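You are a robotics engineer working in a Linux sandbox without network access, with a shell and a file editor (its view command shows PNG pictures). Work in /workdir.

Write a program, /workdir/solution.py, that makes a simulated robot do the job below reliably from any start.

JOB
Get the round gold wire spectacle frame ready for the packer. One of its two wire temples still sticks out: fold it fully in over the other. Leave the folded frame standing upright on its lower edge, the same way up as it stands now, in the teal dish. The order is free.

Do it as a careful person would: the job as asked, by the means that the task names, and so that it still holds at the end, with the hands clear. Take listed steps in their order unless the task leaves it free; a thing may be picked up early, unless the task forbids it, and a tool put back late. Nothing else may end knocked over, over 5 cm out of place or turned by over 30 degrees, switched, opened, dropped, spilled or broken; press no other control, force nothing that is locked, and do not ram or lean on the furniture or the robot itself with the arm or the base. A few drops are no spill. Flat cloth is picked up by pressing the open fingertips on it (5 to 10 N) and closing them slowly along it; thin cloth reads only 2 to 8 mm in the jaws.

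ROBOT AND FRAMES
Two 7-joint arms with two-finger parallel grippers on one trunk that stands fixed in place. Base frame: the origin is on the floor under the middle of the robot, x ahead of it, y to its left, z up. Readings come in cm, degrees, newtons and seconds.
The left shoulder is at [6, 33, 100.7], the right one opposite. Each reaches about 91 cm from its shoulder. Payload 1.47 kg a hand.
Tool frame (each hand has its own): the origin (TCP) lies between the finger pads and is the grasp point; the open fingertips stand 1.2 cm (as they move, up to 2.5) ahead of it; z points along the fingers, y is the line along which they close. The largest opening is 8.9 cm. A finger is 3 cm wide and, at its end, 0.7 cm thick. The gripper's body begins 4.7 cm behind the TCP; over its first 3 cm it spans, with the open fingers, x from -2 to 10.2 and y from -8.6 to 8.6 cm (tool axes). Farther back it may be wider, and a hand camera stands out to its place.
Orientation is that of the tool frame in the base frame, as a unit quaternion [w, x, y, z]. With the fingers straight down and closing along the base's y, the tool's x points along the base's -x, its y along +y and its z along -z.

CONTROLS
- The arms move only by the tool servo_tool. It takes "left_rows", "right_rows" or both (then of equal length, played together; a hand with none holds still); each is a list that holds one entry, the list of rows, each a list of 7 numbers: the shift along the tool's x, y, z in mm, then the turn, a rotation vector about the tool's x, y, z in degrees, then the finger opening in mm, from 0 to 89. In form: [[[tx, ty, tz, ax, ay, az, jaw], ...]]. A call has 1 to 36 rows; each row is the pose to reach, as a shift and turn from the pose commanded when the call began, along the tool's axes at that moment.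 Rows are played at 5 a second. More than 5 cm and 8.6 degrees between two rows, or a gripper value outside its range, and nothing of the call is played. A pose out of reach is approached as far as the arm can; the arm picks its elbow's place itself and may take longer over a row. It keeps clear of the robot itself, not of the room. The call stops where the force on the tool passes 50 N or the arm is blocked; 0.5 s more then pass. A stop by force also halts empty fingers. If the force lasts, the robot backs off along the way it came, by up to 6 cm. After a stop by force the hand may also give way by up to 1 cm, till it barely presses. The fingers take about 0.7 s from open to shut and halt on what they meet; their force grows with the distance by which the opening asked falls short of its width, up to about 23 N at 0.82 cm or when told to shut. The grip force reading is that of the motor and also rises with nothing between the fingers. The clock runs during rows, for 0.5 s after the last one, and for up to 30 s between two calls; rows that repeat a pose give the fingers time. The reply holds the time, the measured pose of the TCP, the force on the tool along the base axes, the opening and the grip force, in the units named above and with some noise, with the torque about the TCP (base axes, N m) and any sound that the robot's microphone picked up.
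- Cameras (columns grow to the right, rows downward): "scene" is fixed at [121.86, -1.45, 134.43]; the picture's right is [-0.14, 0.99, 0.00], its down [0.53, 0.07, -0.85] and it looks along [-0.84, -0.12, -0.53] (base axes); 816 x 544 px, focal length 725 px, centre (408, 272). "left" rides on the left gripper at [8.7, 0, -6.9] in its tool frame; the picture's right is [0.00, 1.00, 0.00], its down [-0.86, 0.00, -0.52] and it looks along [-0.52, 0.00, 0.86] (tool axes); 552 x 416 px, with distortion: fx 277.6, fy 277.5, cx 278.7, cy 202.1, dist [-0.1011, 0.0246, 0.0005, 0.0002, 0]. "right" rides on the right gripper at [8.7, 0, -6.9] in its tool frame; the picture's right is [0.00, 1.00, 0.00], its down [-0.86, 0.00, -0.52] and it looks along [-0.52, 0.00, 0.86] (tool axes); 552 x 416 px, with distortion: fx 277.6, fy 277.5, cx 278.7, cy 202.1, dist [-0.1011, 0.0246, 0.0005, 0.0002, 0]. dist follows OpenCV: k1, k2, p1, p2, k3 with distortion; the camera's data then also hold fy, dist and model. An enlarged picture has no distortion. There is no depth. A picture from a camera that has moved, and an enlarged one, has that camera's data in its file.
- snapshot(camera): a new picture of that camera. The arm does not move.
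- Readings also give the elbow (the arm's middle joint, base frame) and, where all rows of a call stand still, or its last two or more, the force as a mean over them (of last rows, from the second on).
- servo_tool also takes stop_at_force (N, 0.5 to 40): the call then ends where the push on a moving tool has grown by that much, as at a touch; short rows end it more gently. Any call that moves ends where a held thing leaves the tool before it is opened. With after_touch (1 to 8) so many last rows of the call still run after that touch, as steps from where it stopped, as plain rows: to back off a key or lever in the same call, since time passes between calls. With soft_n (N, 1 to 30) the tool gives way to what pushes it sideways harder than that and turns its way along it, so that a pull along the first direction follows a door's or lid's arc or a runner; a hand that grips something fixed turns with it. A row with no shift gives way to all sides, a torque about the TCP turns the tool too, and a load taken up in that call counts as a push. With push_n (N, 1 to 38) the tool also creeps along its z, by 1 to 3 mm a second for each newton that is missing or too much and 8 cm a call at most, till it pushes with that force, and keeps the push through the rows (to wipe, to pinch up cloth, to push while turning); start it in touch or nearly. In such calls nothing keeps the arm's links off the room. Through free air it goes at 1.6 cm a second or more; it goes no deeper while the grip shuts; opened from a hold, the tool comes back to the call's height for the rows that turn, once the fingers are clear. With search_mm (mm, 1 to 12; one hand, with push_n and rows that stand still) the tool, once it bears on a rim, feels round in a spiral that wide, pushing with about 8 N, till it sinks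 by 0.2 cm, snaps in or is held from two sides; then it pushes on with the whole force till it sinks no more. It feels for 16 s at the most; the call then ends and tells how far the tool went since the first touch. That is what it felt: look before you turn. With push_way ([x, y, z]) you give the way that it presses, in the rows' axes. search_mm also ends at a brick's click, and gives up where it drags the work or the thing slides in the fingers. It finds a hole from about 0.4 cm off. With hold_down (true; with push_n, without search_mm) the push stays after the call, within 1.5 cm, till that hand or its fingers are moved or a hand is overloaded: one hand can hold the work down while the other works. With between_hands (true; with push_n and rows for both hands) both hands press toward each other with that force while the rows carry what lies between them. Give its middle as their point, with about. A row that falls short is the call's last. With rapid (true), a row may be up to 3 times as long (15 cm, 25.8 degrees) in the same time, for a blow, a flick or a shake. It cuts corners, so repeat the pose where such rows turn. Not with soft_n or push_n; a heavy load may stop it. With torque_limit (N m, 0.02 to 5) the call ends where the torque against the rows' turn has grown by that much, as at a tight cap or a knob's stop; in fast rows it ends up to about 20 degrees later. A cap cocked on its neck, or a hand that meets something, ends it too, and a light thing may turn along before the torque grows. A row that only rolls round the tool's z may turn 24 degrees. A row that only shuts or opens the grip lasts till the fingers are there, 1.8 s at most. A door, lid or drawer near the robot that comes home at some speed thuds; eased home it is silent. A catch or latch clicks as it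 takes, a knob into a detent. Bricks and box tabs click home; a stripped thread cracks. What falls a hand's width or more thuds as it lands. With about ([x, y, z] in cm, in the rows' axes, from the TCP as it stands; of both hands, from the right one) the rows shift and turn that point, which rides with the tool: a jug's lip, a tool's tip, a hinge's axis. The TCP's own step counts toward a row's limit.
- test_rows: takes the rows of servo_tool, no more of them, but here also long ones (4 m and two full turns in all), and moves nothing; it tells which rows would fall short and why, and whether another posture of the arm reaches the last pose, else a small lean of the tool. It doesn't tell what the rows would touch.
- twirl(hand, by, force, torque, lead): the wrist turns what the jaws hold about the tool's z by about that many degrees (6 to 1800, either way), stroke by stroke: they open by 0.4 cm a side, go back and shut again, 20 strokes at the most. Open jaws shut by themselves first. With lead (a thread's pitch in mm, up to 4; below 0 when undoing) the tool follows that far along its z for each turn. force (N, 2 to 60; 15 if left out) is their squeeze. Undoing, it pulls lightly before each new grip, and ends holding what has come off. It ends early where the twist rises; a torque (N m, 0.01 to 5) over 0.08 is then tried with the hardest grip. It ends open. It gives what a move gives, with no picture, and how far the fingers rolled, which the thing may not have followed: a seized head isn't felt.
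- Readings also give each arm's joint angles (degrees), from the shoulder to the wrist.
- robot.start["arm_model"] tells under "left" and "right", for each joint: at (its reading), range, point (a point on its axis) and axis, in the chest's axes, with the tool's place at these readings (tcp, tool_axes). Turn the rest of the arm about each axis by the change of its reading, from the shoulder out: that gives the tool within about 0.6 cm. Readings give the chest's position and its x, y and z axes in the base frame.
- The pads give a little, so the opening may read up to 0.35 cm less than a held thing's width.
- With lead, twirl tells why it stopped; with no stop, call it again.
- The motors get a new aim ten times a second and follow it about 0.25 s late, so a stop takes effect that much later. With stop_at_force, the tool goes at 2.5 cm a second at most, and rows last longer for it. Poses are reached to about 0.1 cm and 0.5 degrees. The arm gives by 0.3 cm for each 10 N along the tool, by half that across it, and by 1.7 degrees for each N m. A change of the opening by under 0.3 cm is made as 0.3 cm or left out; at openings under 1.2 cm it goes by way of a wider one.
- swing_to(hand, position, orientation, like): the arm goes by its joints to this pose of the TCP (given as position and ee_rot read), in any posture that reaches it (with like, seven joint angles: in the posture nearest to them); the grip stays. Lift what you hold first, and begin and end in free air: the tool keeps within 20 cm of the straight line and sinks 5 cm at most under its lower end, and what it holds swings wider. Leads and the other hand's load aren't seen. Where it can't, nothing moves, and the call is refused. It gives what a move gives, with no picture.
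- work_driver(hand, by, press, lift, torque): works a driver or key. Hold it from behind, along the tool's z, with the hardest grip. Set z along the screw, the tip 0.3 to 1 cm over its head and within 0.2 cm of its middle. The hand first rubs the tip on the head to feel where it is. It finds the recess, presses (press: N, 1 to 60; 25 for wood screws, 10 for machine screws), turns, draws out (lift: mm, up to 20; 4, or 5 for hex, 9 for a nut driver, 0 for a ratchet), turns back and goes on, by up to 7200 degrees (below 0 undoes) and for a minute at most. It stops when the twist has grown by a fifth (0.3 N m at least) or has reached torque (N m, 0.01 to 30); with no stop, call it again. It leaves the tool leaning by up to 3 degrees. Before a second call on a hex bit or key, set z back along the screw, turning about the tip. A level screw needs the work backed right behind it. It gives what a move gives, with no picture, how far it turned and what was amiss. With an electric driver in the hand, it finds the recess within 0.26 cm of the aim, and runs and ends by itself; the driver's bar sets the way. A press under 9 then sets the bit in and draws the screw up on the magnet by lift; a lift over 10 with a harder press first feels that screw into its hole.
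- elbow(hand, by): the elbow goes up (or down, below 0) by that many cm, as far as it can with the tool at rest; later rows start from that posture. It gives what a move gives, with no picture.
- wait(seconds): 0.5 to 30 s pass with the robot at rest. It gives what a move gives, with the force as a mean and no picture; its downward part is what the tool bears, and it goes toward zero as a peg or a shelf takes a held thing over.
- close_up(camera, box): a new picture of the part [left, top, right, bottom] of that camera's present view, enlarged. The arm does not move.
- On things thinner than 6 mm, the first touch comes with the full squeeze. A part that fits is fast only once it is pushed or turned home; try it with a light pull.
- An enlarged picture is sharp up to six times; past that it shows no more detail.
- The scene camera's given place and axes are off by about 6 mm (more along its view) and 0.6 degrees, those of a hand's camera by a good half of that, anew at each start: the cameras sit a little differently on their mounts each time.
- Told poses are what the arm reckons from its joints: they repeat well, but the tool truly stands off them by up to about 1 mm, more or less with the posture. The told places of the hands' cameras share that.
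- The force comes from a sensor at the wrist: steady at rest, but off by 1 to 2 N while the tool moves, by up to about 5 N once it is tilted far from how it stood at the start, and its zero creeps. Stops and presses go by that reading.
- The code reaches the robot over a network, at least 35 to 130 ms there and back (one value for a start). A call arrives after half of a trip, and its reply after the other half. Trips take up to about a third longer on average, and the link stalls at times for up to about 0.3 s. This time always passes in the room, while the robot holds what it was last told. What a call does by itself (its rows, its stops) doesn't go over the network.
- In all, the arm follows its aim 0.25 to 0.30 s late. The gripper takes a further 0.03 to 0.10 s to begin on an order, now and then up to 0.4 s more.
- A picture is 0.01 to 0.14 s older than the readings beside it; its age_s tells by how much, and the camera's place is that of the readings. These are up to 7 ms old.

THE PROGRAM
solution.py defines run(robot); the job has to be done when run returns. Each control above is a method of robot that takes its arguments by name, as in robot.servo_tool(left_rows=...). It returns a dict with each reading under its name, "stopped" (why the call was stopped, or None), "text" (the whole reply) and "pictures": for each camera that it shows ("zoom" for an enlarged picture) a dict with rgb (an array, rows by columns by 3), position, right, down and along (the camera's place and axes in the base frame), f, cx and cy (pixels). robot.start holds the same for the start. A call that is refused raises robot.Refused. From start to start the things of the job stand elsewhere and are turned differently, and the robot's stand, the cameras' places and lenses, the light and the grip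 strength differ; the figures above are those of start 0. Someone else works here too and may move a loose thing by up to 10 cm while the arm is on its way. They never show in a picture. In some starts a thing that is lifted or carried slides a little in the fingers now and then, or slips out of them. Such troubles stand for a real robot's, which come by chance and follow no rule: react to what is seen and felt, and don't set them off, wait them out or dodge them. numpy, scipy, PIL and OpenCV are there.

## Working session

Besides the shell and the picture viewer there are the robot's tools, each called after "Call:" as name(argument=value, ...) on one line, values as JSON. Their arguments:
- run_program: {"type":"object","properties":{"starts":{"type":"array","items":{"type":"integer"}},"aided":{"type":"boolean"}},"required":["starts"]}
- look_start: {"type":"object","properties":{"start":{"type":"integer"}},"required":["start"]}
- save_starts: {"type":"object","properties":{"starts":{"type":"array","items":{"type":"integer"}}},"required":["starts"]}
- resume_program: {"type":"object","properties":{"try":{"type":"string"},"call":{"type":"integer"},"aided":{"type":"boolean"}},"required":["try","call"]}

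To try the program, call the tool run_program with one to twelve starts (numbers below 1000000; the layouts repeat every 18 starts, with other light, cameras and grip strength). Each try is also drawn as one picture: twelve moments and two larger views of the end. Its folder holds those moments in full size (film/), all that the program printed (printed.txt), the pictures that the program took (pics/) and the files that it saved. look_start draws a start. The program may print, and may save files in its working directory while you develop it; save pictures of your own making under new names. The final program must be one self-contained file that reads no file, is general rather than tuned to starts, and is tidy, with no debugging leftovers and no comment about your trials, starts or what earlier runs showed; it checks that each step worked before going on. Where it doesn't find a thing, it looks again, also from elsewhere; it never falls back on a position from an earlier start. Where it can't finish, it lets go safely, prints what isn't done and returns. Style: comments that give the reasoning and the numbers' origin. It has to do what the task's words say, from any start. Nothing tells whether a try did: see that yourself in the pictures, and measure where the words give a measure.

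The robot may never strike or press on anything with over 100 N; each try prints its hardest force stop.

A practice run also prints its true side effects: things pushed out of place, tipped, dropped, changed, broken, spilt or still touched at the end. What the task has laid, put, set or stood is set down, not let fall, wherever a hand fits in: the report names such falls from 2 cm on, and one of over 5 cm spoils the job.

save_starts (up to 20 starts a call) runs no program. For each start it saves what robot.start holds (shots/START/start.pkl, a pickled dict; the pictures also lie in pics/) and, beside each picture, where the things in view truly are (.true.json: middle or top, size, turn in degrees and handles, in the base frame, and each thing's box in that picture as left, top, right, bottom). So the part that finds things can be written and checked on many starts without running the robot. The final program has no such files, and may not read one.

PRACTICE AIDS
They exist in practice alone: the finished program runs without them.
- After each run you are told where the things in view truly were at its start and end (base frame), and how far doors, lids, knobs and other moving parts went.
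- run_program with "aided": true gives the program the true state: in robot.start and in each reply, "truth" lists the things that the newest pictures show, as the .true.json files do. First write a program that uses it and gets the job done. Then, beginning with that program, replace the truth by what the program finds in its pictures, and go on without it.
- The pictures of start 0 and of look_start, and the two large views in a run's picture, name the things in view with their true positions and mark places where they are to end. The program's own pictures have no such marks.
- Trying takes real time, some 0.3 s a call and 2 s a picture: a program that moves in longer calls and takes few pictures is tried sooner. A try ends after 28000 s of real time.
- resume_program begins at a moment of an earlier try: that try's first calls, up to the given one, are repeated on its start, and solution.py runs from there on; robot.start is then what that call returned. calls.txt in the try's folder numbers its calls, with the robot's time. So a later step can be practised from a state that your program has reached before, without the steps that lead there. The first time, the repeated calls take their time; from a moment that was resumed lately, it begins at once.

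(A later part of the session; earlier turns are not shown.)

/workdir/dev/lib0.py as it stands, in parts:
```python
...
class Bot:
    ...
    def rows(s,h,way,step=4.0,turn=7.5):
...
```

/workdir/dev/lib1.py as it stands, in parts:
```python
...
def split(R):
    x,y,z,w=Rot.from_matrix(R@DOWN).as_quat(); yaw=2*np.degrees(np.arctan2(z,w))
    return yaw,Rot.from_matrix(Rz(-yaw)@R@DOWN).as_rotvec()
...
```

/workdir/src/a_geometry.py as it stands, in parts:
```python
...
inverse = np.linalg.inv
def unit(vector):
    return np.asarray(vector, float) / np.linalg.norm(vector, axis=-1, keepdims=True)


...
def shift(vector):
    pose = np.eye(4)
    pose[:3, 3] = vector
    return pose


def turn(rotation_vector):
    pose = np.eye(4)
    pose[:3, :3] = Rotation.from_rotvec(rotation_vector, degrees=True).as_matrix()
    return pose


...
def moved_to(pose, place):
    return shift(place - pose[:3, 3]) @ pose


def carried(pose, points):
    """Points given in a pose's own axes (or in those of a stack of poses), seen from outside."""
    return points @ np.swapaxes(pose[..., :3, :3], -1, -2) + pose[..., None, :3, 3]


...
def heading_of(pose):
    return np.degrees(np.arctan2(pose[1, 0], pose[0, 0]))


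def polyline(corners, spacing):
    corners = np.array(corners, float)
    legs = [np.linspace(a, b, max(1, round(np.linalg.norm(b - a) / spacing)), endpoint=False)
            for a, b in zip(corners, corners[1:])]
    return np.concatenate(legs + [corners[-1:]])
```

View /workdir/my/a.png

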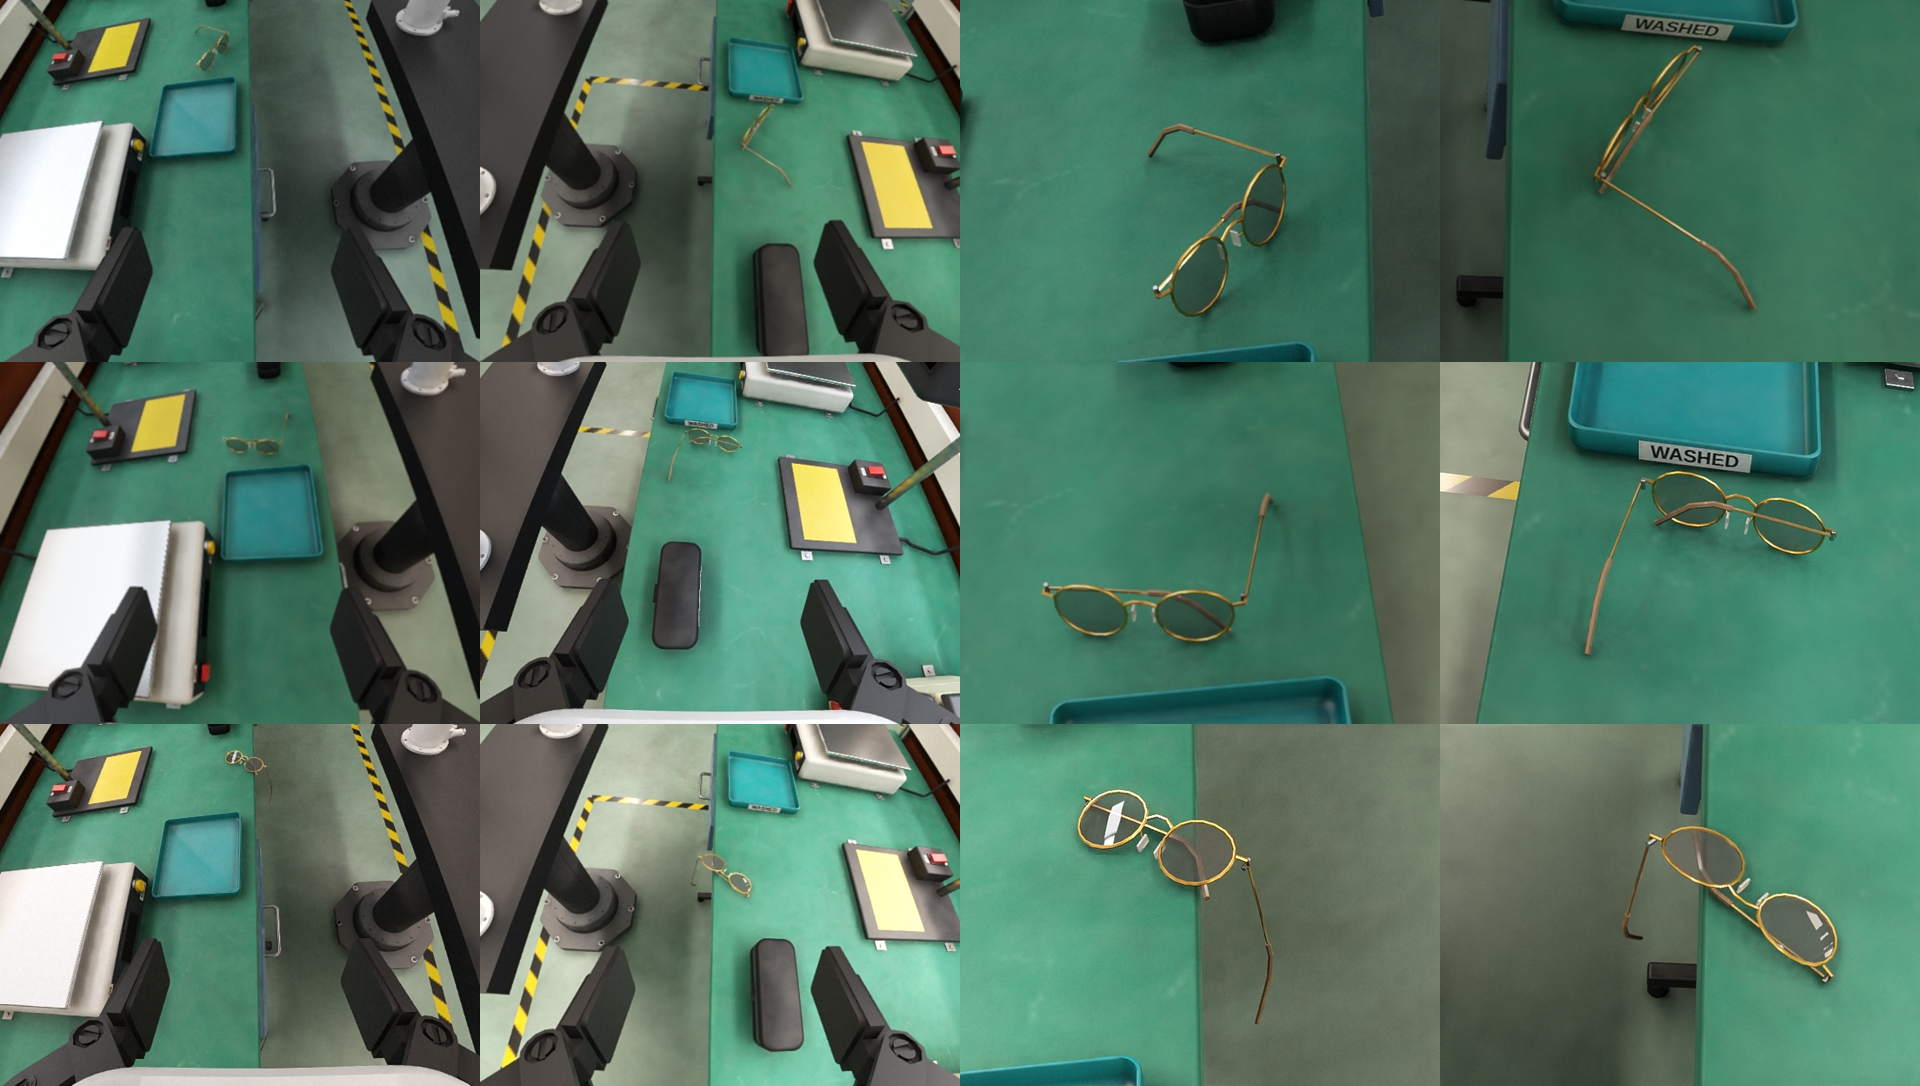

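```bash
cd /workdir && cat > dev/feat.py <<'E'
import pickle,glob,numpy as np,cv2,json
def proj(p,P):
    d=(P-p['position'])@np.column_stack([p['right'],p['down'],p['along']]); q=d[:,:2]/d[:,2:]
    if 'dist' in p: r2=(q*q).sum(1,keepdims=True); q=q*(1+p['dist'][0]*r2+p['dist'][1]*r2*r2)
    return q*p['f']+[p['cx'],p['cy']]
rng=np.random.default_rng(0); rows={k:[] for k in('bench','dish','floor')}
def add(p,D):
    im=cv2.GaussianBlur(p['rgb'].astype(np.float32),(0,0),0.8); R,G,B=np.moveaxis(im,2,0)
    a=(G-R)/(G+R+10); b=(B-G)/(B+G+10)
    for k,lo,hi in(('bench',[-9,-38,-1.1],[12,-14,-1.1]),('dish',[-8,-9,0],[8,9,0]),('floor',[-24,-30,-1.1],[-16,0,-1.1])):
        uv=proj(p,D+rng.uniform(lo,hi,(600,3))).astype(int); ok=(uv>=0).all(1)&(uv<a.shape[::-1]).all(1)
        if ok.sum()>200:
            u,v=uv[ok].T; rows[k].append([*np.percentile(a[v,u],[10,50,90]),*np.percentile(b[v,u],[10,50,90])])
for f in sorted(glob.glob('runs/00[78]_start*/survey.pkl')):
    s=pickle.load(open(f,'rb')); D=np.array([t for t in s['start']['truth'] if t['name']=='washed dish'][0]['centre'])
    for c in['left','right','scene']: add(s[c],D)
for d in glob.glob('shots/*'):
    s=pickle.load(open(d+'/start.pkl','rb')); D=np.array([t for t in json.load(open(d+'/pics/000_scene.true.json'))['things'] if t['name']=='washed dish'][0]['centre'])
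    add(s['pictures']['scene'],D)
for k,v in rows.items(): print(k,len(v)); print(np.round(np.percentile(v,[0,10,50,90,100],axis=0),2))
E
python3 dev/feat.py
```

```text
bench 52
[[-0.03 -0.02 -0.01 -0.14 -0.13 -0.12]
 [ 0.2   0.27  0.3  -0.13 -0.12 -0.12]
 [ 0.26  0.31  0.33 -0.11 -0.1  -0.09]
 [ 0.29  0.32  0.35 -0.09 -0.09 -0.07]
 [ 0.32  0.34  0.37 -0.04 -0.04 -0.03]]
dish 52
[[-0.03 -0.02 -0.02 -0.05 -0.04 -0.04]
 [ 0.25  0.29  0.35 -0.03 -0.02 -0.02]
 [ 0.35  0.4   0.46 -0.01 -0.    0.  ]
 [ 0.45  0.51  0.55  0.01  0.01  0.02]
 [ 0.48  0.54  0.59  0.02  0.02  0.03]]
floor 52
[[-0.09 -0.02 -0.02 -0.6  -0.12 -0.11]
 [-0.03  0.02  0.04 -0.11 -0.09 -0.08]
 [ 0.02  0.05  0.07 -0.08 -0.07 -0.05]
 [ 0.06  0.08  0.09 -0.04 -0.03 -0.01]
 [ 0.09  0.1   0.11 -0.03  0.    0.02]]
```

```bash
cd /workdir && cat > src/b_frame.py <<'E'
# ------------------------------------------------------------------------------- the frame's shape
# Measured on enlarged pictures. The origin lies between the feet of the two rims, x runs towards
# the hinge of the open temple, y backwards and z up. The temple's angle is 0 along the front.

OPEN, SHUT = 90.0, 8.0          # the temple's two stops; shut, it lies just behind the other one
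HINGE = np.array([6.62, 0.5, 3.2])
LENS = np.array([3.45, -0.33, 2.21])
MIDDLE = np.array([0, 0, 2.2])
MIRROR = np.array([-1, 1, 1])
SPACING = 0.2                   # between the points that stand for the wire


def rim_curve():
    angle = np.linspace(0, 2 * np.pi, 72, endpoint=False)
    out = 2.44 * np.cos(angle) * (1 + 0.059 * np.sin(angle) + 0.038 * np.sin(angle) ** 2)
    up = 2.07 * np.sin(angle) * (1 + 0.038 * np.cos(angle) ** 2)
    return LENS + np.column_stack([out, 0.077 * out + 0.013 * out ** 2, up])


HALF_FRONT = [rim_curve(),
              polyline([[1.01, -0.42, 3.02], [0.5, -0.56, 3.39], [0, -0.56, 3.39]], SPACING),
              polyline([[5.88, -0.1, 3.17], [6.64, 0.02, 3.2], HINGE], SPACING)]
TEMPLE = polyline([[0, 0, 0], [-8.26, 0, 0], [-9.88, 0, -0.75], [-12.17, 0, -2.82]], SPACING)
RIGID_CURVES = HALF_FRONT + [curve * MIRROR for curve in HALF_FRONT + [HINGE + TEMPLE]]
RIGID = np.concatenate(RIGID_CURVES)
RIGID_TANGENTS = np.concatenate([np.gradient(curve, axis=0) for curve in RIGID_CURVES])

Frame = namedtuple("Frame", "pose angle")


def temple_points(angle):
    return HINGE + carried(turn(-angle * Z), TEMPLE)


def wire_points(angle):
    """The whole frame in its own axes: the rigid part first, then the temple that moves."""
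    return np.concatenate([RIGID, temple_points(angle)])


E
cat > src/c_vision.py <<'E'
# ---------------------------------------------------------------------------------------- pictures

class View:
    """A picture with its camera, and the colours that matter in it."""

    def __init__(self, camera, picture):
        self.camera = camera
        self.eye = np.array(picture["position"], float)
        self.axes = np.column_stack([picture["right"], picture["down"], picture["along"]])
        self.focal = picture["f"]
        self.centre = np.array([picture["cx"], picture["cy"]])
        self.barrel = picture.get("dist", np.zeros(2))[:2]
        self.size = np.array(picture["rgb"].shape[1::-1])
        red, green, blue = cv2.split(cv2.GaussianBlur(picture["rgb"].astype(np.float32), (0, 0), 0.8))
        # Ratios of colours hardly change with light or shadow. Green over red is 0.26 or more on
        # the bench and in the dish, 0.11 at most on the floor and on black and grey things. Blue
        # over green is 0.1 higher in the dish than on the bench, whatever the camera's cast.
        greenish = (green - red) / (green + red + 10) > 0.18
        bluish = (blue - green) / (blue + green + 10)
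        bench_blue = np.percentile(bluish[greenish], 30) if greenish.any() else 0
        self.teal = greenish & (bluish > bench_blue + 0.055)
        self.green = greenish & ~self.teal
        # Red over blue is about 0.25 on the wire, 0 on grey and below 0 on the bench and the dish.
        self.warmth = (red - blue) / (red + green + blue + 20)

    def stretch(self, flat):
        square = np.sum(flat ** 2, -1, keepdims=True)
        return 1 + self.barrel[0] * square + self.barrel[1] * square ** 2

    def pixels(self, points):
        local = (points - self.eye) @ self.axes
        flat = local[..., :2] / np.maximum(local[..., 2:], 0.1)
        return self.centre + self.focal * flat * self.stretch(flat)

    def flat(self, pixels):
        """Where pixels lie on the undistorted picture plane 1 cm before the camera."""
        flat = seen = (pixels - self.centre) / self.focal
        for _ in range(6):
            flat = seen / self.stretch(flat)
        return flat

    def rays(self, pixels):
        return self.flat(pixels) @ self.axes[:, :2].T + self.axes[:, 2]

    def pixels_per_cm(self, point):
        return self.focal / max((point - self.eye) @ self.axes[:, 2], 1)

    def sample(self, image, points, outside=0):
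        """The image's values where these points appear."""
        pixels = self.pixels(points)
        inside = np.all((pixels >= 0) & (pixels < self.size), -1)
        column, row = np.moveaxis(np.clip(pixels, 0, self.size - 1).astype(int), -1, 0)
        return np.where(inside, image[row, column], outside)

    def ridges(self, width):
        """How much warmer each pixel is than its surroundings, for streaks under `width` pixels.
        Broad yellow things (pads, tape, buttons) and their fringes count for nothing."""
        broad = cv2.morphologyEx(self.warmth, cv2.MORPH_OPEN, disc(width))
        return np.where(cv2.dilate(broad, disc(width)) < 0.15, self.warmth - broad, 0)


def disc(width):
    return cv2.getStructuringElement(cv2.MORPH_ELLIPSE, (int(width) | 1,) * 2)


def grown(mask, width):
    return cv2.dilate(mask.astype(np.uint8), disc(width)) > 0


def pixels_of(mask, most=400):
    pixels = np.argwhere(mask)[:, ::-1] + 0.5
    return pixels[::len(pixels) // most + 1]


def meeting_point(eyes, rays):
    """The point nearest to several lines of sight, and by how much they miss it on average."""
    across = np.array([np.eye(3) - np.outer(ray, ray) for ray in unit(rays)])
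    point = np.linalg.lstsq(across.sum(0), np.einsum("nij,nj->i", across, eyes), rcond=None)[0]
    return point, np.linalg.norm(np.einsum("nij,nj->ni", across, point - eyes), axis=1).mean()


# ---------------------------------------------------------------------------------------- the dish

DISH_HALF, DISH_CORNER, DISH_HEIGHT, DISH_FLOOR = np.array([9.0, 10.0]), 1.5, 2.2, 0.3


def outside_dish(dish, points):
    """How far points lie outside the dish's outline, seen from above (below 0: inside)."""
    beyond = np.abs(carried(inverse(dish), points)[..., :2]) - DISH_HALF + DISH_CORNER
    return np.linalg.norm(np.maximum(beyond, 0), axis=-1) + np.minimum(beyond.max(-1), 0) - DISH_CORNER


def find_dish(views):
    """The pose of the middle of the dish's underside, which also tells the bench's height, or None.

    Wherever teal borders on bench green, the line of sight just grazes the dish."""
    eyes, middles, edges = [], [], []
    for view in views:
        patches, _ = ndimage.label(ndimage.binary_opening(view.teal, disc(5)))
        areas = np.bincount(patches.ravel())[1:]
        if areas.size and areas.max() > 600:
            patch = ndimage.binary_fill_holes(patches == areas.argmax() + 1)
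            border = patch & grown(~patch, 3) & grown(ndimage.binary_opening(view.green, disc(5)), 5)
            if border.sum() > 40:
                eyes.append(view.eye)
                middles.append(view.rays(pixels_of(patch).mean(0)))
                edges.append(view.rays(pixels_of(border, 150)))
    if len(eyes) < 2:
        return None

    def misses(guess):
        dish = shift(guess[:3]) @ turn(guess[3] * Z)
        heights = guess[2] + np.linspace(0, DISH_HEIGHT, 5)[:, None, None]
        return np.concatenate([outside_dish(dish, eye + rays * (heights - eye[2]) / rays[:, 2:]).min(0)
                               for eye, rays in zip(eyes, edges)])

    place = meeting_point(np.array(eyes), middles)[0] - DISH_HEIGHT / 2 * Z
    best = min((optimize.least_squares(misses, [*place, yaw], loss="cauchy", f_scale=0.5)
                for yaw in (0, 45, 90, 135)), key=lambda fit: fit.cost)
    if np.median(np.abs(best.fun)) > 0.8:
        return None
    return shift(best.x[:3]) @ turn(best.x[3] * Z)


# --------------------------------------------------------------------------------------- the bench

class Bench:
    """A map of how high things stand on the bench. Space counts as free only where a camera has
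    seen the bench's green through it, or before the bench's front edge."""

    CELL = 0.5
    CORNER = np.array([20.0, -85.0])        # the map covers all that the arms reach
    SHAPE = (180, 340)
    CARVED = 10.0                           # what is not seen to be lower may be of any height

    def __init__(self, views, dish):
        self.dish, self.top = dish, dish[2, 3]
        cells = self.CORNER + self.CELL * (np.moveaxis(np.indices(self.SHAPE), 0, -1) + 0.5)
        self.cells = np.dstack([cells, np.full(self.SHAPE, self.top)])
        height = np.full(self.SHAPE, np.inf)
        for view in views:
            if view.camera != "scene":      # its place is told too roughly for this
                free = self.free_pixels(view)
                for level in np.arange(self.CARVED, -0.5, -1.0):
                    height[view.sample(free, self.cells + level * Z, False) & (height > level)] = level
        before_edge = self.before_edge(height == 0)
        height[outside_dish(dish, self.cells) < 1.0] = DISH_HEIGHT
        height[outside_dish(dish, self.cells) < -1.0] = DISH_FLOOR
        height[before_edge & (outside_dish(dish, self.cells) > 0)] = -np.inf
        # The fringe of a thing that hides the bench is no higher than the hand's body passes.
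        height[np.isposinf(height) & grown(height <= self.CARVED, 9)] = self.CARVED
        self.height = height

    @staticmethod
    def free_pixels(view):
        """Bench and dish, with the gaps that the frame's own wire and lenses leave closed."""
        free = ndimage.binary_opening(view.green | view.teal, disc(3))
        wire = grown(view.ridges(5) > 0.05, 5) & grown(free, 5)
        gaps, _ = ndimage.label(~(free | wire))
        return (np.bincount(gaps.ravel()) < 250)[gaps] | (gaps == 0)

    def before_edge(self, bare):
        """The cells on the robot's side of a straight line through the nearest bare cells."""
        bare = ndimage.binary_opening(bare, disc(7))
        seen = np.flatnonzero(bare.any(0))
        x, y = self.cells[bare.argmax(0)[seen], seen, :2].T
        line = optimize.least_squares(lambda line: np.polyval(line, y) - x, [0, np.percentile(x, 25)],
                                      loss="cauchy", f_scale=0.3).x
        return self.cells[..., 0] < np.polyval(line, self.cells[..., 1]) - self.CELL / 2

    def under(self, points):
        """The height over the bench's top of what stands under these points."""
        index = np.clip((points[..., :2] - self.CORNER) / self.CELL, 0, np.subtract(self.SHAPE, 1))
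        return self.height[tuple(np.moveaxis(index.astype(int), -1, 0))]

    def headroom(self, points, margin):
        """How far the lowest of these points stays above whatever lies within `margin` of it."""
        around = margin * np.array([[0, 0, 0], X, -X, Y, -Y])
        ground = self.under(points[..., None, :] + around).max(-1)
        return (points[..., 2] - self.top - ground).min(-1)


# -------------------------------------------------------------------------------- finding the frame

def likely_places(views, bench, count=3):
    """The places on the bench where most views show thin warm streaks, best first."""
    cells = bench.cells + MIDDLE
    maps = []
    for view in views:
        ridges = view.ridges(0.8 * view.pixels_per_cm(bench.dish[:3, 3]) + 2)
        on_bench = cv2.blur((view.green | view.teal).astype(np.float32), (9, 9)) > 0.4
        streaks = view.sample((ridges > 0.06) & (view.warmth > -0.03) & on_bench, cells)
        maps.append(np.sqrt(ndimage.gaussian_filter(streaks.astype(float), 3.5 / bench.CELL)))
    evidence = np.sum(maps, 0) - 0.7 * np.max(maps, 0)      # one view alone proves little
    places = []
    while len(places) < count and evidence.max() > 0.02:
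        places.append(cells[np.unravel_index(evidence.argmax(), evidence.shape)])
        evidence[np.linalg.norm(cells - places[-1], axis=-1) < 10] = 0
    return places


class WireView:
    """The gold wire in an enlarged picture of the surroundings of a place."""

    def __init__(self, view, place):
        self.view = view
        self.scale = view.pixels_per_cm(place)
        gold = (view.ridges(0.9 * self.scale) > 0.09) & (view.warmth > 0.03)
        gold = ndimage.binary_opening(gold, np.ones((2, 2)))
        self.wire = view.flat(pixels_of(gold))
        self.distance = cv2.distanceTransform((~gold).astype(np.uint8), cv2.DIST_L2, 3) / self.scale


# The told places and axes of the cameras are off by this much, in cm and degrees, by the task.
CAMERA_ERROR = {"left": (0.2, 0.25), "right": (0.2, 0.25), "scene": (0.5, 0.45)}


class Fit:
    """The frame's pose and its temple's angle, fitted to the wire in several pictures. Each
    camera's small mounting error is fitted along with them."""

    def __init__(self, sights, frame):
        self.sights, self.frame = sights, frame
        self.errors = np.zeros((len(CAMERA_ERROR), 6))

    def local(self, sight, points):
        """Points in the axes of the camera as it really sits."""
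        error = self.errors[list(CAMERA_ERROR).index(sight.view.camera)]
        local = (points - sight.view.eye) @ sight.view.axes
        return local - error[:3] - np.cross(error[3:], local)

    def gaps(self, sight, points):
        """How far from the nearest gold each point appears."""
        view = sight.view
        return view.sample(sight.distance, view.eye + self.local(sight, points) @ view.axes.T, 9.0)

    def choose_angle(self):
        angles = np.arange(SHUT, OPEN + 1, 2.0)
        temples = carried(self.frame.pose, np.array([temple_points(angle) for angle in angles]))
        cost = sum(np.minimum(self.gaps(sight, temples), 0.5).mean(1) for sight in self.sights)
        self.frame = self.frame._replace(angle=angles[cost.argmin()])

    def matches(self, sight, points):
        """For each gold pixel, the nearest of the points and how far off that appears."""
        local = self.local(sight, points)
        distance, nearest = cKDTree(local[:, :2] / local[:, 2:]).query(sight.wire)
        return nearest, distance * local[nearest, 2], local[nearest]

    def improve(self, reach):
        """One Gauss-Newton step that draws the model onto the gold within about `reach` of it."""
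        pose, angle = self.frame
        points = carried(pose, wire_points(angle))
        tangents = np.concatenate([RIGID_TANGENTS, np.gradient(temple_points(angle), axis=0)])
        swing = np.cross(points - carried(pose, HINGE), pose[:3, 2])
        swing[:len(RIGID)] = 0
        spread = np.array([[place] * 3 + [np.radians(aim)] * 3 for place, aim in CAMERA_ERROR.values()])
        # The damping of the first seven unknowns only keeps a step short where pictures say nothing.
        normal = np.diag(np.concatenate([[1] * 3, [30] * 4, spread.ravel() ** -2]))
        pull = np.concatenate([np.zeros(7), -(self.errors / spread ** 2).ravel()])
        for sight in self.sights:
            view = sight.view
            nearest, distance, local = self.matches(sight, points)
            # Only a miss across the wire counts: along the normal of the plane through eye and wire.
            across = unit(np.cross(local, tangents[nearest] @ pose[:3, :3].T @ view.axes) + 1e-9)
            miss = np.sum((sight.wire * local[:, 2:] - local[:, :2]) * across[:, :2], 1)
            outside = across @ view.axes.T
            slope = np.zeros((len(miss), len(pull)))
            slope[:, :3] = outside
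            slope[:, 3:6] = np.cross(points[nearest] - pose[:3, 3], outside)
            slope[:, 6] = np.sum(swing[nearest] * outside, 1)
            first = 7 + 6 * list(CAMERA_ERROR).index(view.camera)
            slope[:, first:first + 6] = -np.hstack([across, np.cross(local, across)])
            # A picture counts as some 20 readings good to 0.1 cm, as its pixels err together.
            weight = 20 / 0.1 ** 2 / max(len(miss), 100) / (1 + (distance / reach) ** 4) ** 2
            normal += slope.T * weight @ slope
            pull += slope.T * weight @ miss
        step = np.linalg.solve(normal, pull)
        self.errors += step[7:].reshape(-1, 6)
        self.frame = Frame(moved_to(turn(np.degrees(step[3:6])) @ pose, pose[:3, 3] + step[:3]),
                           np.clip(angle + np.degrees(step[6]), 0, OPEN + 10))

    def settle(self):
        for reach in (1.2, 0.8, 0.5, 0.3):
            self.choose_angle()
            for _ in range(3):
                self.improve(reach)
        for _ in range(4):
            self.improve(0.2)
        return self

    def agreement(self, sight):
        """The share of the model that lies on gold, and the share of the gold near the frame that
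        the model explains."""
        points = carried(self.frame.pose, wire_points(self.frame.angle))
        distance = self.matches(sight, points)[1]
        return (np.mean(self.gaps(sight, points) < 0.12),
                np.sum(distance < 0.25) / max(np.sum(distance < 6), 20))

    def score(self):
        return np.mean([np.prod(self.agreement(sight)) for sight in self.sights])


def search_frame(sights, place):
    """The best fit over all the ways in which the frame can stand or lie near a place."""
    outline = RIGID[::4] - MIDDLE
    turns = [turn(yaw * Z) @ turn(roll * X) for yaw, roll in product(range(0, 360, 12), range(0, 360, 30))]
    shapes = place + carried(np.array(turns), outline)
    slides = np.array(list(product(np.arange(-7, 7.1, 0.5), repeat=2)))
    costs, rays = [], []
    for sight in sights:
        # Slide each shape over the picture to where it lies best on the gold.
        view, pad = sight.view, int(8 * sight.scale)
        gaps = np.pad(np.minimum(sight.distance, 0.8), pad, constant_values=0.8)
        stride = [1, gaps.shape[1]]
        offsets = np.round(slides * sight.scale).astype(int) @ stride
        indices = (np.clip(view.pixels(shapes), 0, view.size - 1).astype(int) + pad) @ stride
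        cost = np.array([gaps.ravel()[offsets[:, None] + index].mean(1) for index in indices])
        costs.append(cost.min(1))
        rays.append(view.rays(view.pixels(place) + slides[cost.argmin(1)] * sight.scale))
    eyes = np.array([sight.view.eye for sight in sights])
    middles, misses = zip(*(meeting_point(eyes, each) for each in np.stack(rays, 1)))
    ranking = np.argsort(np.mean(costs, 0) + 0.03 * np.minimum(misses, 2))
    return max((Fit(sights, Frame(shift(middles[i]) @ turns[i] @ shift(-MIDDLE), OPEN)).settle()
                for i in ranking[:16]), key=Fit.score)


E
cat > dev/tr.py <<'E'
import numpy as np
from scipy.spatial.transform import Rotation as _R
def truth_of(r): return {t['name']:t for t in r.get('truth',[])}
def true_frame(T):
    if 'left temple' not in T or 'round spectacle frame' not in T: return None
    L=T['left temple']; f=T['round spectacle frame']; z=-np.array(L['axis'],float); z/=np.linalg.norm(z)
    x=np.array(L['pivot'])-f['centre']-1.0*z; x-=z*(x@z); x/=np.linalg.norm(x); x=_R.from_rotvec(-z*np.arctan2(.5,6.6)).apply(x)
    P=np.eye(4); P[:3,:3]=np.column_stack([x,np.cross(z,x),z]); P[:3,3]=np.array(f['centre'])-2.2*z
    return P,L['now']
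def frame_err(fr,T):
    t=true_frame(T)
    if t is None: return 'no truth'
    d=np.linalg.inv(t[0])@fr.pose; m=d[:3,:3]@[0,0,2.2]+d[:3,3]-[0,0,2.2]
    return f"dp={np.round(m,2)} dr={np.round(_R.from_matrix(d[:3,:3]).as_rotvec(degrees=True),1)} th={fr.angle:.1f}/{t[1]}"
E
cat > dev/t1.py <<'E'
import pickle,glob,time,sys
exec(''.join(open(f'/workdir/src/{n}.py').read() for n in('a_geometry','b_frame','c_vision')))
from tr import *
np.set_printoptions(suppress=True,linewidth=200)
maps=[]
for f in sorted(glob.glob('/workdir/runs/00[78]_start*/survey.pkl')):
    s=pickle.load(open(f,'rb')); T=truth_of(s['start']); t0=time.time()
    V=[View(c,s[c]) for c in('left','right','scene')]
    d=find_dish(V); t1=time.time(); b=Bench(V,d); P=likely_places(V,b); t2=time.time()
    c=np.array(T['round spectacle frame']['centre']); e=b.cells[np.isneginf(b.height[:,170]),170,0].max()+.25
    print(f[14:26],'dish',np.round(d[:3,3]+[0,0,1.1]-T['washed dish']['centre'],2),round(heading_of(d),1),'edge',e-T['washed dish']['centre'][0],[np.round(p-c,0)[:2].tolist() for p in P])
    S=[WireView(View(c_,s['z'+c_]),P[0]) for c_ in('left','right','scene')]
    fit=search_frame(S,P[0]); t3=time.time()
    print('     ',frame_err(fit.frame,T),np.round([fit.agreement(x) for x in S],2).tolist(),np.round([t1-t0,t2-t1,t3-t2],1))
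    im=cv2.applyColorMap(np.uint8(np.clip(b.height,0,10)*25),cv2.COLORMAP_JET); im[np.isposinf(b.height)]=255; im[np.isneginf(b.height)]=0
    for p in carried(fit.frame.pose,wire_points(fit.frame.angle)): im[tuple(((p[:2]-b.CORNER)/b.CELL).astype(int))]=(255,0,255)
    maps.append(im[20:170,20:290][::-1,::-1])
cv2.imwrite('/workdir/my/a.png',cv2.resize(np.vstack([np.hstack(maps[i:i+3]) for i in(0,3,6)]),None,fx=1.7,fy=1.7,interpolation=0))
E
cd dev && python3 t1.py
```

```text
007_start18/ dish [ 0.19  0.2  -0.29] -0.1 edge -12.0 [[1.0, -9.0], [-0.0, 1.0], [9.0, -15.0]]
      dp=[-0.34  0.02 -0.29] dr=[-0.6 -0.1  0.6] th=90.1/90.0 [[0.98, 0.99], [1.0, 0.99], [1.0, 1.0]] [0.2 0.2 0.9]
007_start24/ dish [-0.61 -0.15 -0.24] -0.1 edge -12.5 [[2.0, -0.0], [-8.0, -5.0], [-7.0, 5.0]]
      dp=[ 0.57 -0.14 -0.28] dr=[-0.  -0.3  0.3] th=90.2/90.0 [[0.98, 1.0], [0.98, 0.99], [1.0, 0.98]] [0.2 0.2 0.8]
007_start35/ dish [-0.39 -0.42  0.01] 0.1 edge -13.0 [[51.0, -32.0], [3.0, -1.0]]
      dp=[-54.61 -11.56  -7.92] dr=[  30.3   91.9 -113.9] th=8.0/90.0 [[0.0, 0.0], [0.0, 0.0], [0.0, 0.0]] [0.2 0.2 0.7]Traceback (most recent call last):
  File "/workdir/dev/t1.py", line 16, in <module>
    for p in carried(fit.frame.pose,wire_points(fit.frame.angle)): im[tuple(((p[:2]-b.CORNER)/b.CELL).astype(int))]=(255,0,255)
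                                                                   ~~^^^^^^^^^^^^^^^^^^^^^^^^^^^^^^^^^^^^^^^^^^^^^^
IndexError: index 187 is out of bounds for axis 0 with size 180
```

```bash
cd /workdir && python3 - <<'E'
import re
p='src/c_vision.py'; s=open(p).read()
s=s.replace("3.5 / bench.CELL","5 / bench.CELL")
s=s.replace("""    places = []
    while len(places) < count and evidence.max() > 0.02:""","""    evidence[(cells[..., 0] > 100) | ~grown(bench.height <= DISH_HEIGHT, 9)] = 0    # out of reach
    places = []
    while len(places) < count and evidence.max() > 0.02:""")
s=s.replace("axis=-1) < 10] = 0","axis=-1) < 14] = 0")
open(p,'w').write(s)
p='dev/t1.py'; s=open(p).read()
s=s.replace("im[tuple(((p[:2]-b.CORNER)/b.CELL).astype(int))]","im[tuple(np.clip((p[:2]-b.CORNER)/b.CELL,0,179 if 0 else [179,339]).astype(int))]")
open(p,'w').write(s)
E
cd dev && python3 t1.py
```

```text
007_start18/ dish [ 0.19  0.2  -0.29] -0.1 edge -12.0 [[1.0, -8.0], [1.0, 6.0], [13.0, -16.0]]
      dp=[-0.34  0.02 -0.29] dr=[-0.6 -0.1  0.6] th=90.1/90.0 [[0.98, 0.99], [1.0, 0.99], [1.0, 1.0]] [0.2 0.2 0.8]
007_start24/ dish [-0.61 -0.15 -0.24] -0.1 edge -12.5 [[-0.0, -1.0], [-13.0, -7.0], [-12.0, 7.0]]
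      dp=[ 0.57 -0.14 -0.28] dr=[-0.  -0.3  0.3] th=90.2/90.0 [[0.98, 1.0], [0.98, 0.99], [1.0, 0.98]] [0.2 0.2 0.8]
007_start35/ dish [-0.39 -0.42  0.01] 0.1 edge -13.0 []Traceback (most recent call last):
  File "/workdir/dev/t1.py", line 12, in <module>
    S=[WireView(View(c_,s['z'+c_]),P[0]) for c_ in('left','right','scene')]
                                   ~^^^
IndexError: list index out of range
```

```bash
cd /workdir && sed -i 's/evidence.max() > 0.02:/evidence.max() > 0.004:/' src/c_vision.py && cd dev && sed 's/^exec(\(.*\))$/exec(\1.replace("        places.append(cells","        print(round(evidence.max(),3),[round(m.ravel()[evidence.argmax()],2) for m in maps],end=\\" \\"); places.append(cells").replace("round(","np.round(") if 0 else \1.replace("        places.append(cells","        print(np.round([evidence.max()]+[m.ravel()[evidence.argmax()] for m in maps],2),end=\\" \\"); places.append(cells"))/' t1.py > t1b.py && python3 t1b.py
```

```text
[0.41 0.21 0.13 0.22] [0.21 0.18 0.02 0.13] [0.12 0.06 0.04 0.07] 007_start18/ dish [ 0.19  0.2  -0.29] -0.1 edge -12.0 [[1.0, -8.0], [1.0, 6.0], [13.0, -16.0]]
      dp=[-0.34  0.02 -0.29] dr=[-0.6 -0.1  0.6] th=90.1/90.0 [[0.98, 0.99], [1.0, 0.99], [1.0, 1.0]] [0.1 0.1 0.8]
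[0.4  0.22 0.18 0.15] [0.28 0.12 0.14 0.12] [0.13 0.08 0.04 0.07] 007_start24/ dish [-0.61 -0.15 -0.24] -0.1 edge -12.5 [[-0.0, -1.0], [-13.0, -7.0], [-12.0, 7.0]]
      dp=[ 0.57 -0.14 -0.28] dr=[-0.  -0.3  0.3] th=90.2/90.0 [[0.98, 1.0], [0.98, 0.99], [1.0, 0.98]] [0.2 0.2 0.8]
[0.02 0.05 0.   0.  ] [0.01 0.03 0.   0.  ] 007_start35/ dish [-0.39 -0.42  0.01] 0.1 edge -13.0 [[3.0, -1.0], [41.0, -32.0]]
      dp=[-1.48 -1.93  0.51] dr=[ 32.5 -17.4  -6.1] th=9.5/90.0 [[0.21, 0.27], [0.41, 0.51], [0.0, 0.0]] [0.2 0.2 0.7]
[0.3  0.24 0.03 0.2 ] [0.16 0.17 0.01 0.1 ] [0.1  0.1  0.   0.07] 008_start22/ dish [-0.17  0.3   0.29] 178.8 edge -12.0 [[-1.0, 8.0], [-2.0, -6.0], [-9.0, 19.0]]
      dp=[0.16 0.26 0.13] dr=[-0.5 -0.1  0. ] th=89.8/90.0 [[0.99, 0.98], [0.98, 1.0], [1.0, 0.97]] [0.2 0.2 0.8]
[0.32 0.13 0.2  0.13] [0.15 0.07 0.06 0.09] [0.07 0.02 0.04 0.04] 008_start25/ dish [ 0.46 -0.24 -0.48] 0.7 edge -12.0 [[-4.0, 4.0], [3.0, -8.0], [10.0, 4.0]]
      dp=[-0.15 -0.19 -0.11] dr=[-0.1 -0.   0.9] th=89.2/89.8 [[1.0, 1.0], [0.98, 0.96], [1.0, 1.0]] [0.2 0.2 0.8]
[0.24 0.2  0.   0.18] [0.12 0.15 0.   0.08] [0.07 0.04 0.   0.1 ] 008_start27/ dish [-0.88  0.53  0.93] -1.6 edge -13.0 [[-2.0, -2.0], [6.0, 9.0], [-1.0, -16.0]]
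      dp=[-0.02 -0.23  0.07] dr=[0.2 0.5 0.6] th=89.8/90.0 [[0.95, 1.0], [0.53, 0.99], [1.0, 1.0]] [0.2 0.2 0.8]
[0.28 0.17 0.05 0.18] [0.18 0.13 0.04 0.1 ] [0.07 0.06 0.01 0.04] 008_start30/ dish [ 0.11 -0.04  0.37] 0.2 edge -12.0 [[-2.0, 8.0], [-2.0, -6.0], [-10.0, 19.0]]
      dp=[-0.05 -0.38 -0.04] dr=[-0.9  0.2  0.5] th=89.8/90.0 [[0.98, 0.99], [0.98, 0.99], [1.0, 0.97]] [0.2 0.2 0.8]
[0.43 0.18 0.2  0.19] [0.13 0.05 0.06 0.07] [0.12 0.03 0.07 0.06] 008_start32/ dish [ 0.21  1.06 -0.24] -0.9 edge -12.0 [[-4.0, 8.0], [2.0, -5.0], [10.0, 7.0]]
      dp=[ 0.97 -0.16 -0.29] dr=[-0.1 -1.  -0.2] th=90.2/90.0 [[0.97, 0.99], [1.0, 0.98], [0.93, 0.91]] [0.2 0.2 0.8]
[0.43 0.2  0.17 0.23] [0.28 0.15 0.12 0.11] [0.14 0.05 0.08 0.07] 008_start34/ dish [ 0.24 -0.   -0.31] 179.0 edge -12.5 [[-5.0, -5.0], [6.0, 3.0], [-9.0, -18.0]]
      dp=[-0.19  0.06 -0.11] dr=[-0.2  0.1 -0.3] th=89.6/90.0 [[0.98, 1.0], [0.99, 1.0], [0.99, 0.99]] [0.2 0.2 0.8]
```

```bash
cd /workdir/dev && cat > t2.py <<'E'
import pickle,glob,time,sys
exec(''.join(open(f'/workdir/src/{n}.py').read() for n in('a_geometry','b_frame','c_vision')))
from tr import *
rows=[]
for f in ['007_start35','008_start27']:
    s=pickle.load(open(f'/workdir/runs/{f}/survey.pkl','rb')); T=truth_of(s['start']); c=np.array(T['round spectacle frame']['centre'])
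    r=[];r2=[]
    for k in('left','right','scene'):
        v=View(k,s[k]); u,w=v.pixels(c).astype(int); u=max(u,50); w=max(w,50)
        cr=lambda im: cv2.resize(im[w-50:w+50,u-50:u+50],(250,250),interpolation=0)
        r+=[cr(s[k]['rgb']),cr(cv2.cvtColor(np.uint8(np.clip(v.ridges(5)*1000,0,255)),cv2.COLOR_GRAY2RGB))]
        print(f,k,np.round(np.percentile(cr(v.ridges(5)),[50,95,99]),3),np.round(np.percentile(cr(v.warmth),[50,95,99]),3))
        z=WireView(View(k,s['z'+k]),c); im=s['z'+k]['rgb'].copy(); im[z.distance==0]=(255,0,255); r2.append(cv2.resize(im,(500,350)))
    rows+=[np.hstack(r),np.hstack(r2)]
cv2.imwrite('/workdir/my/a.png',np.vstack(rows)[...,::-1])
E
python3 t2.py
```

```text
007_start35 left [0.    0.014 0.042] [-0.097  0.056  0.12 ]
007_start35 right [0.    0.021 0.051] [-0.086  0.068  0.123]
007_start35 scene [0.    0.001 0.002] [0.043 0.045 0.046]
008_start27 left [0.    0.01  0.047] [-0.115  0.047  0.135]
008_start27 right [0.    0.003 0.033] [-0.098  0.028  0.074]
008_start27 scene [0.    0.061 0.101] [-0.11   0.102  0.142]
```

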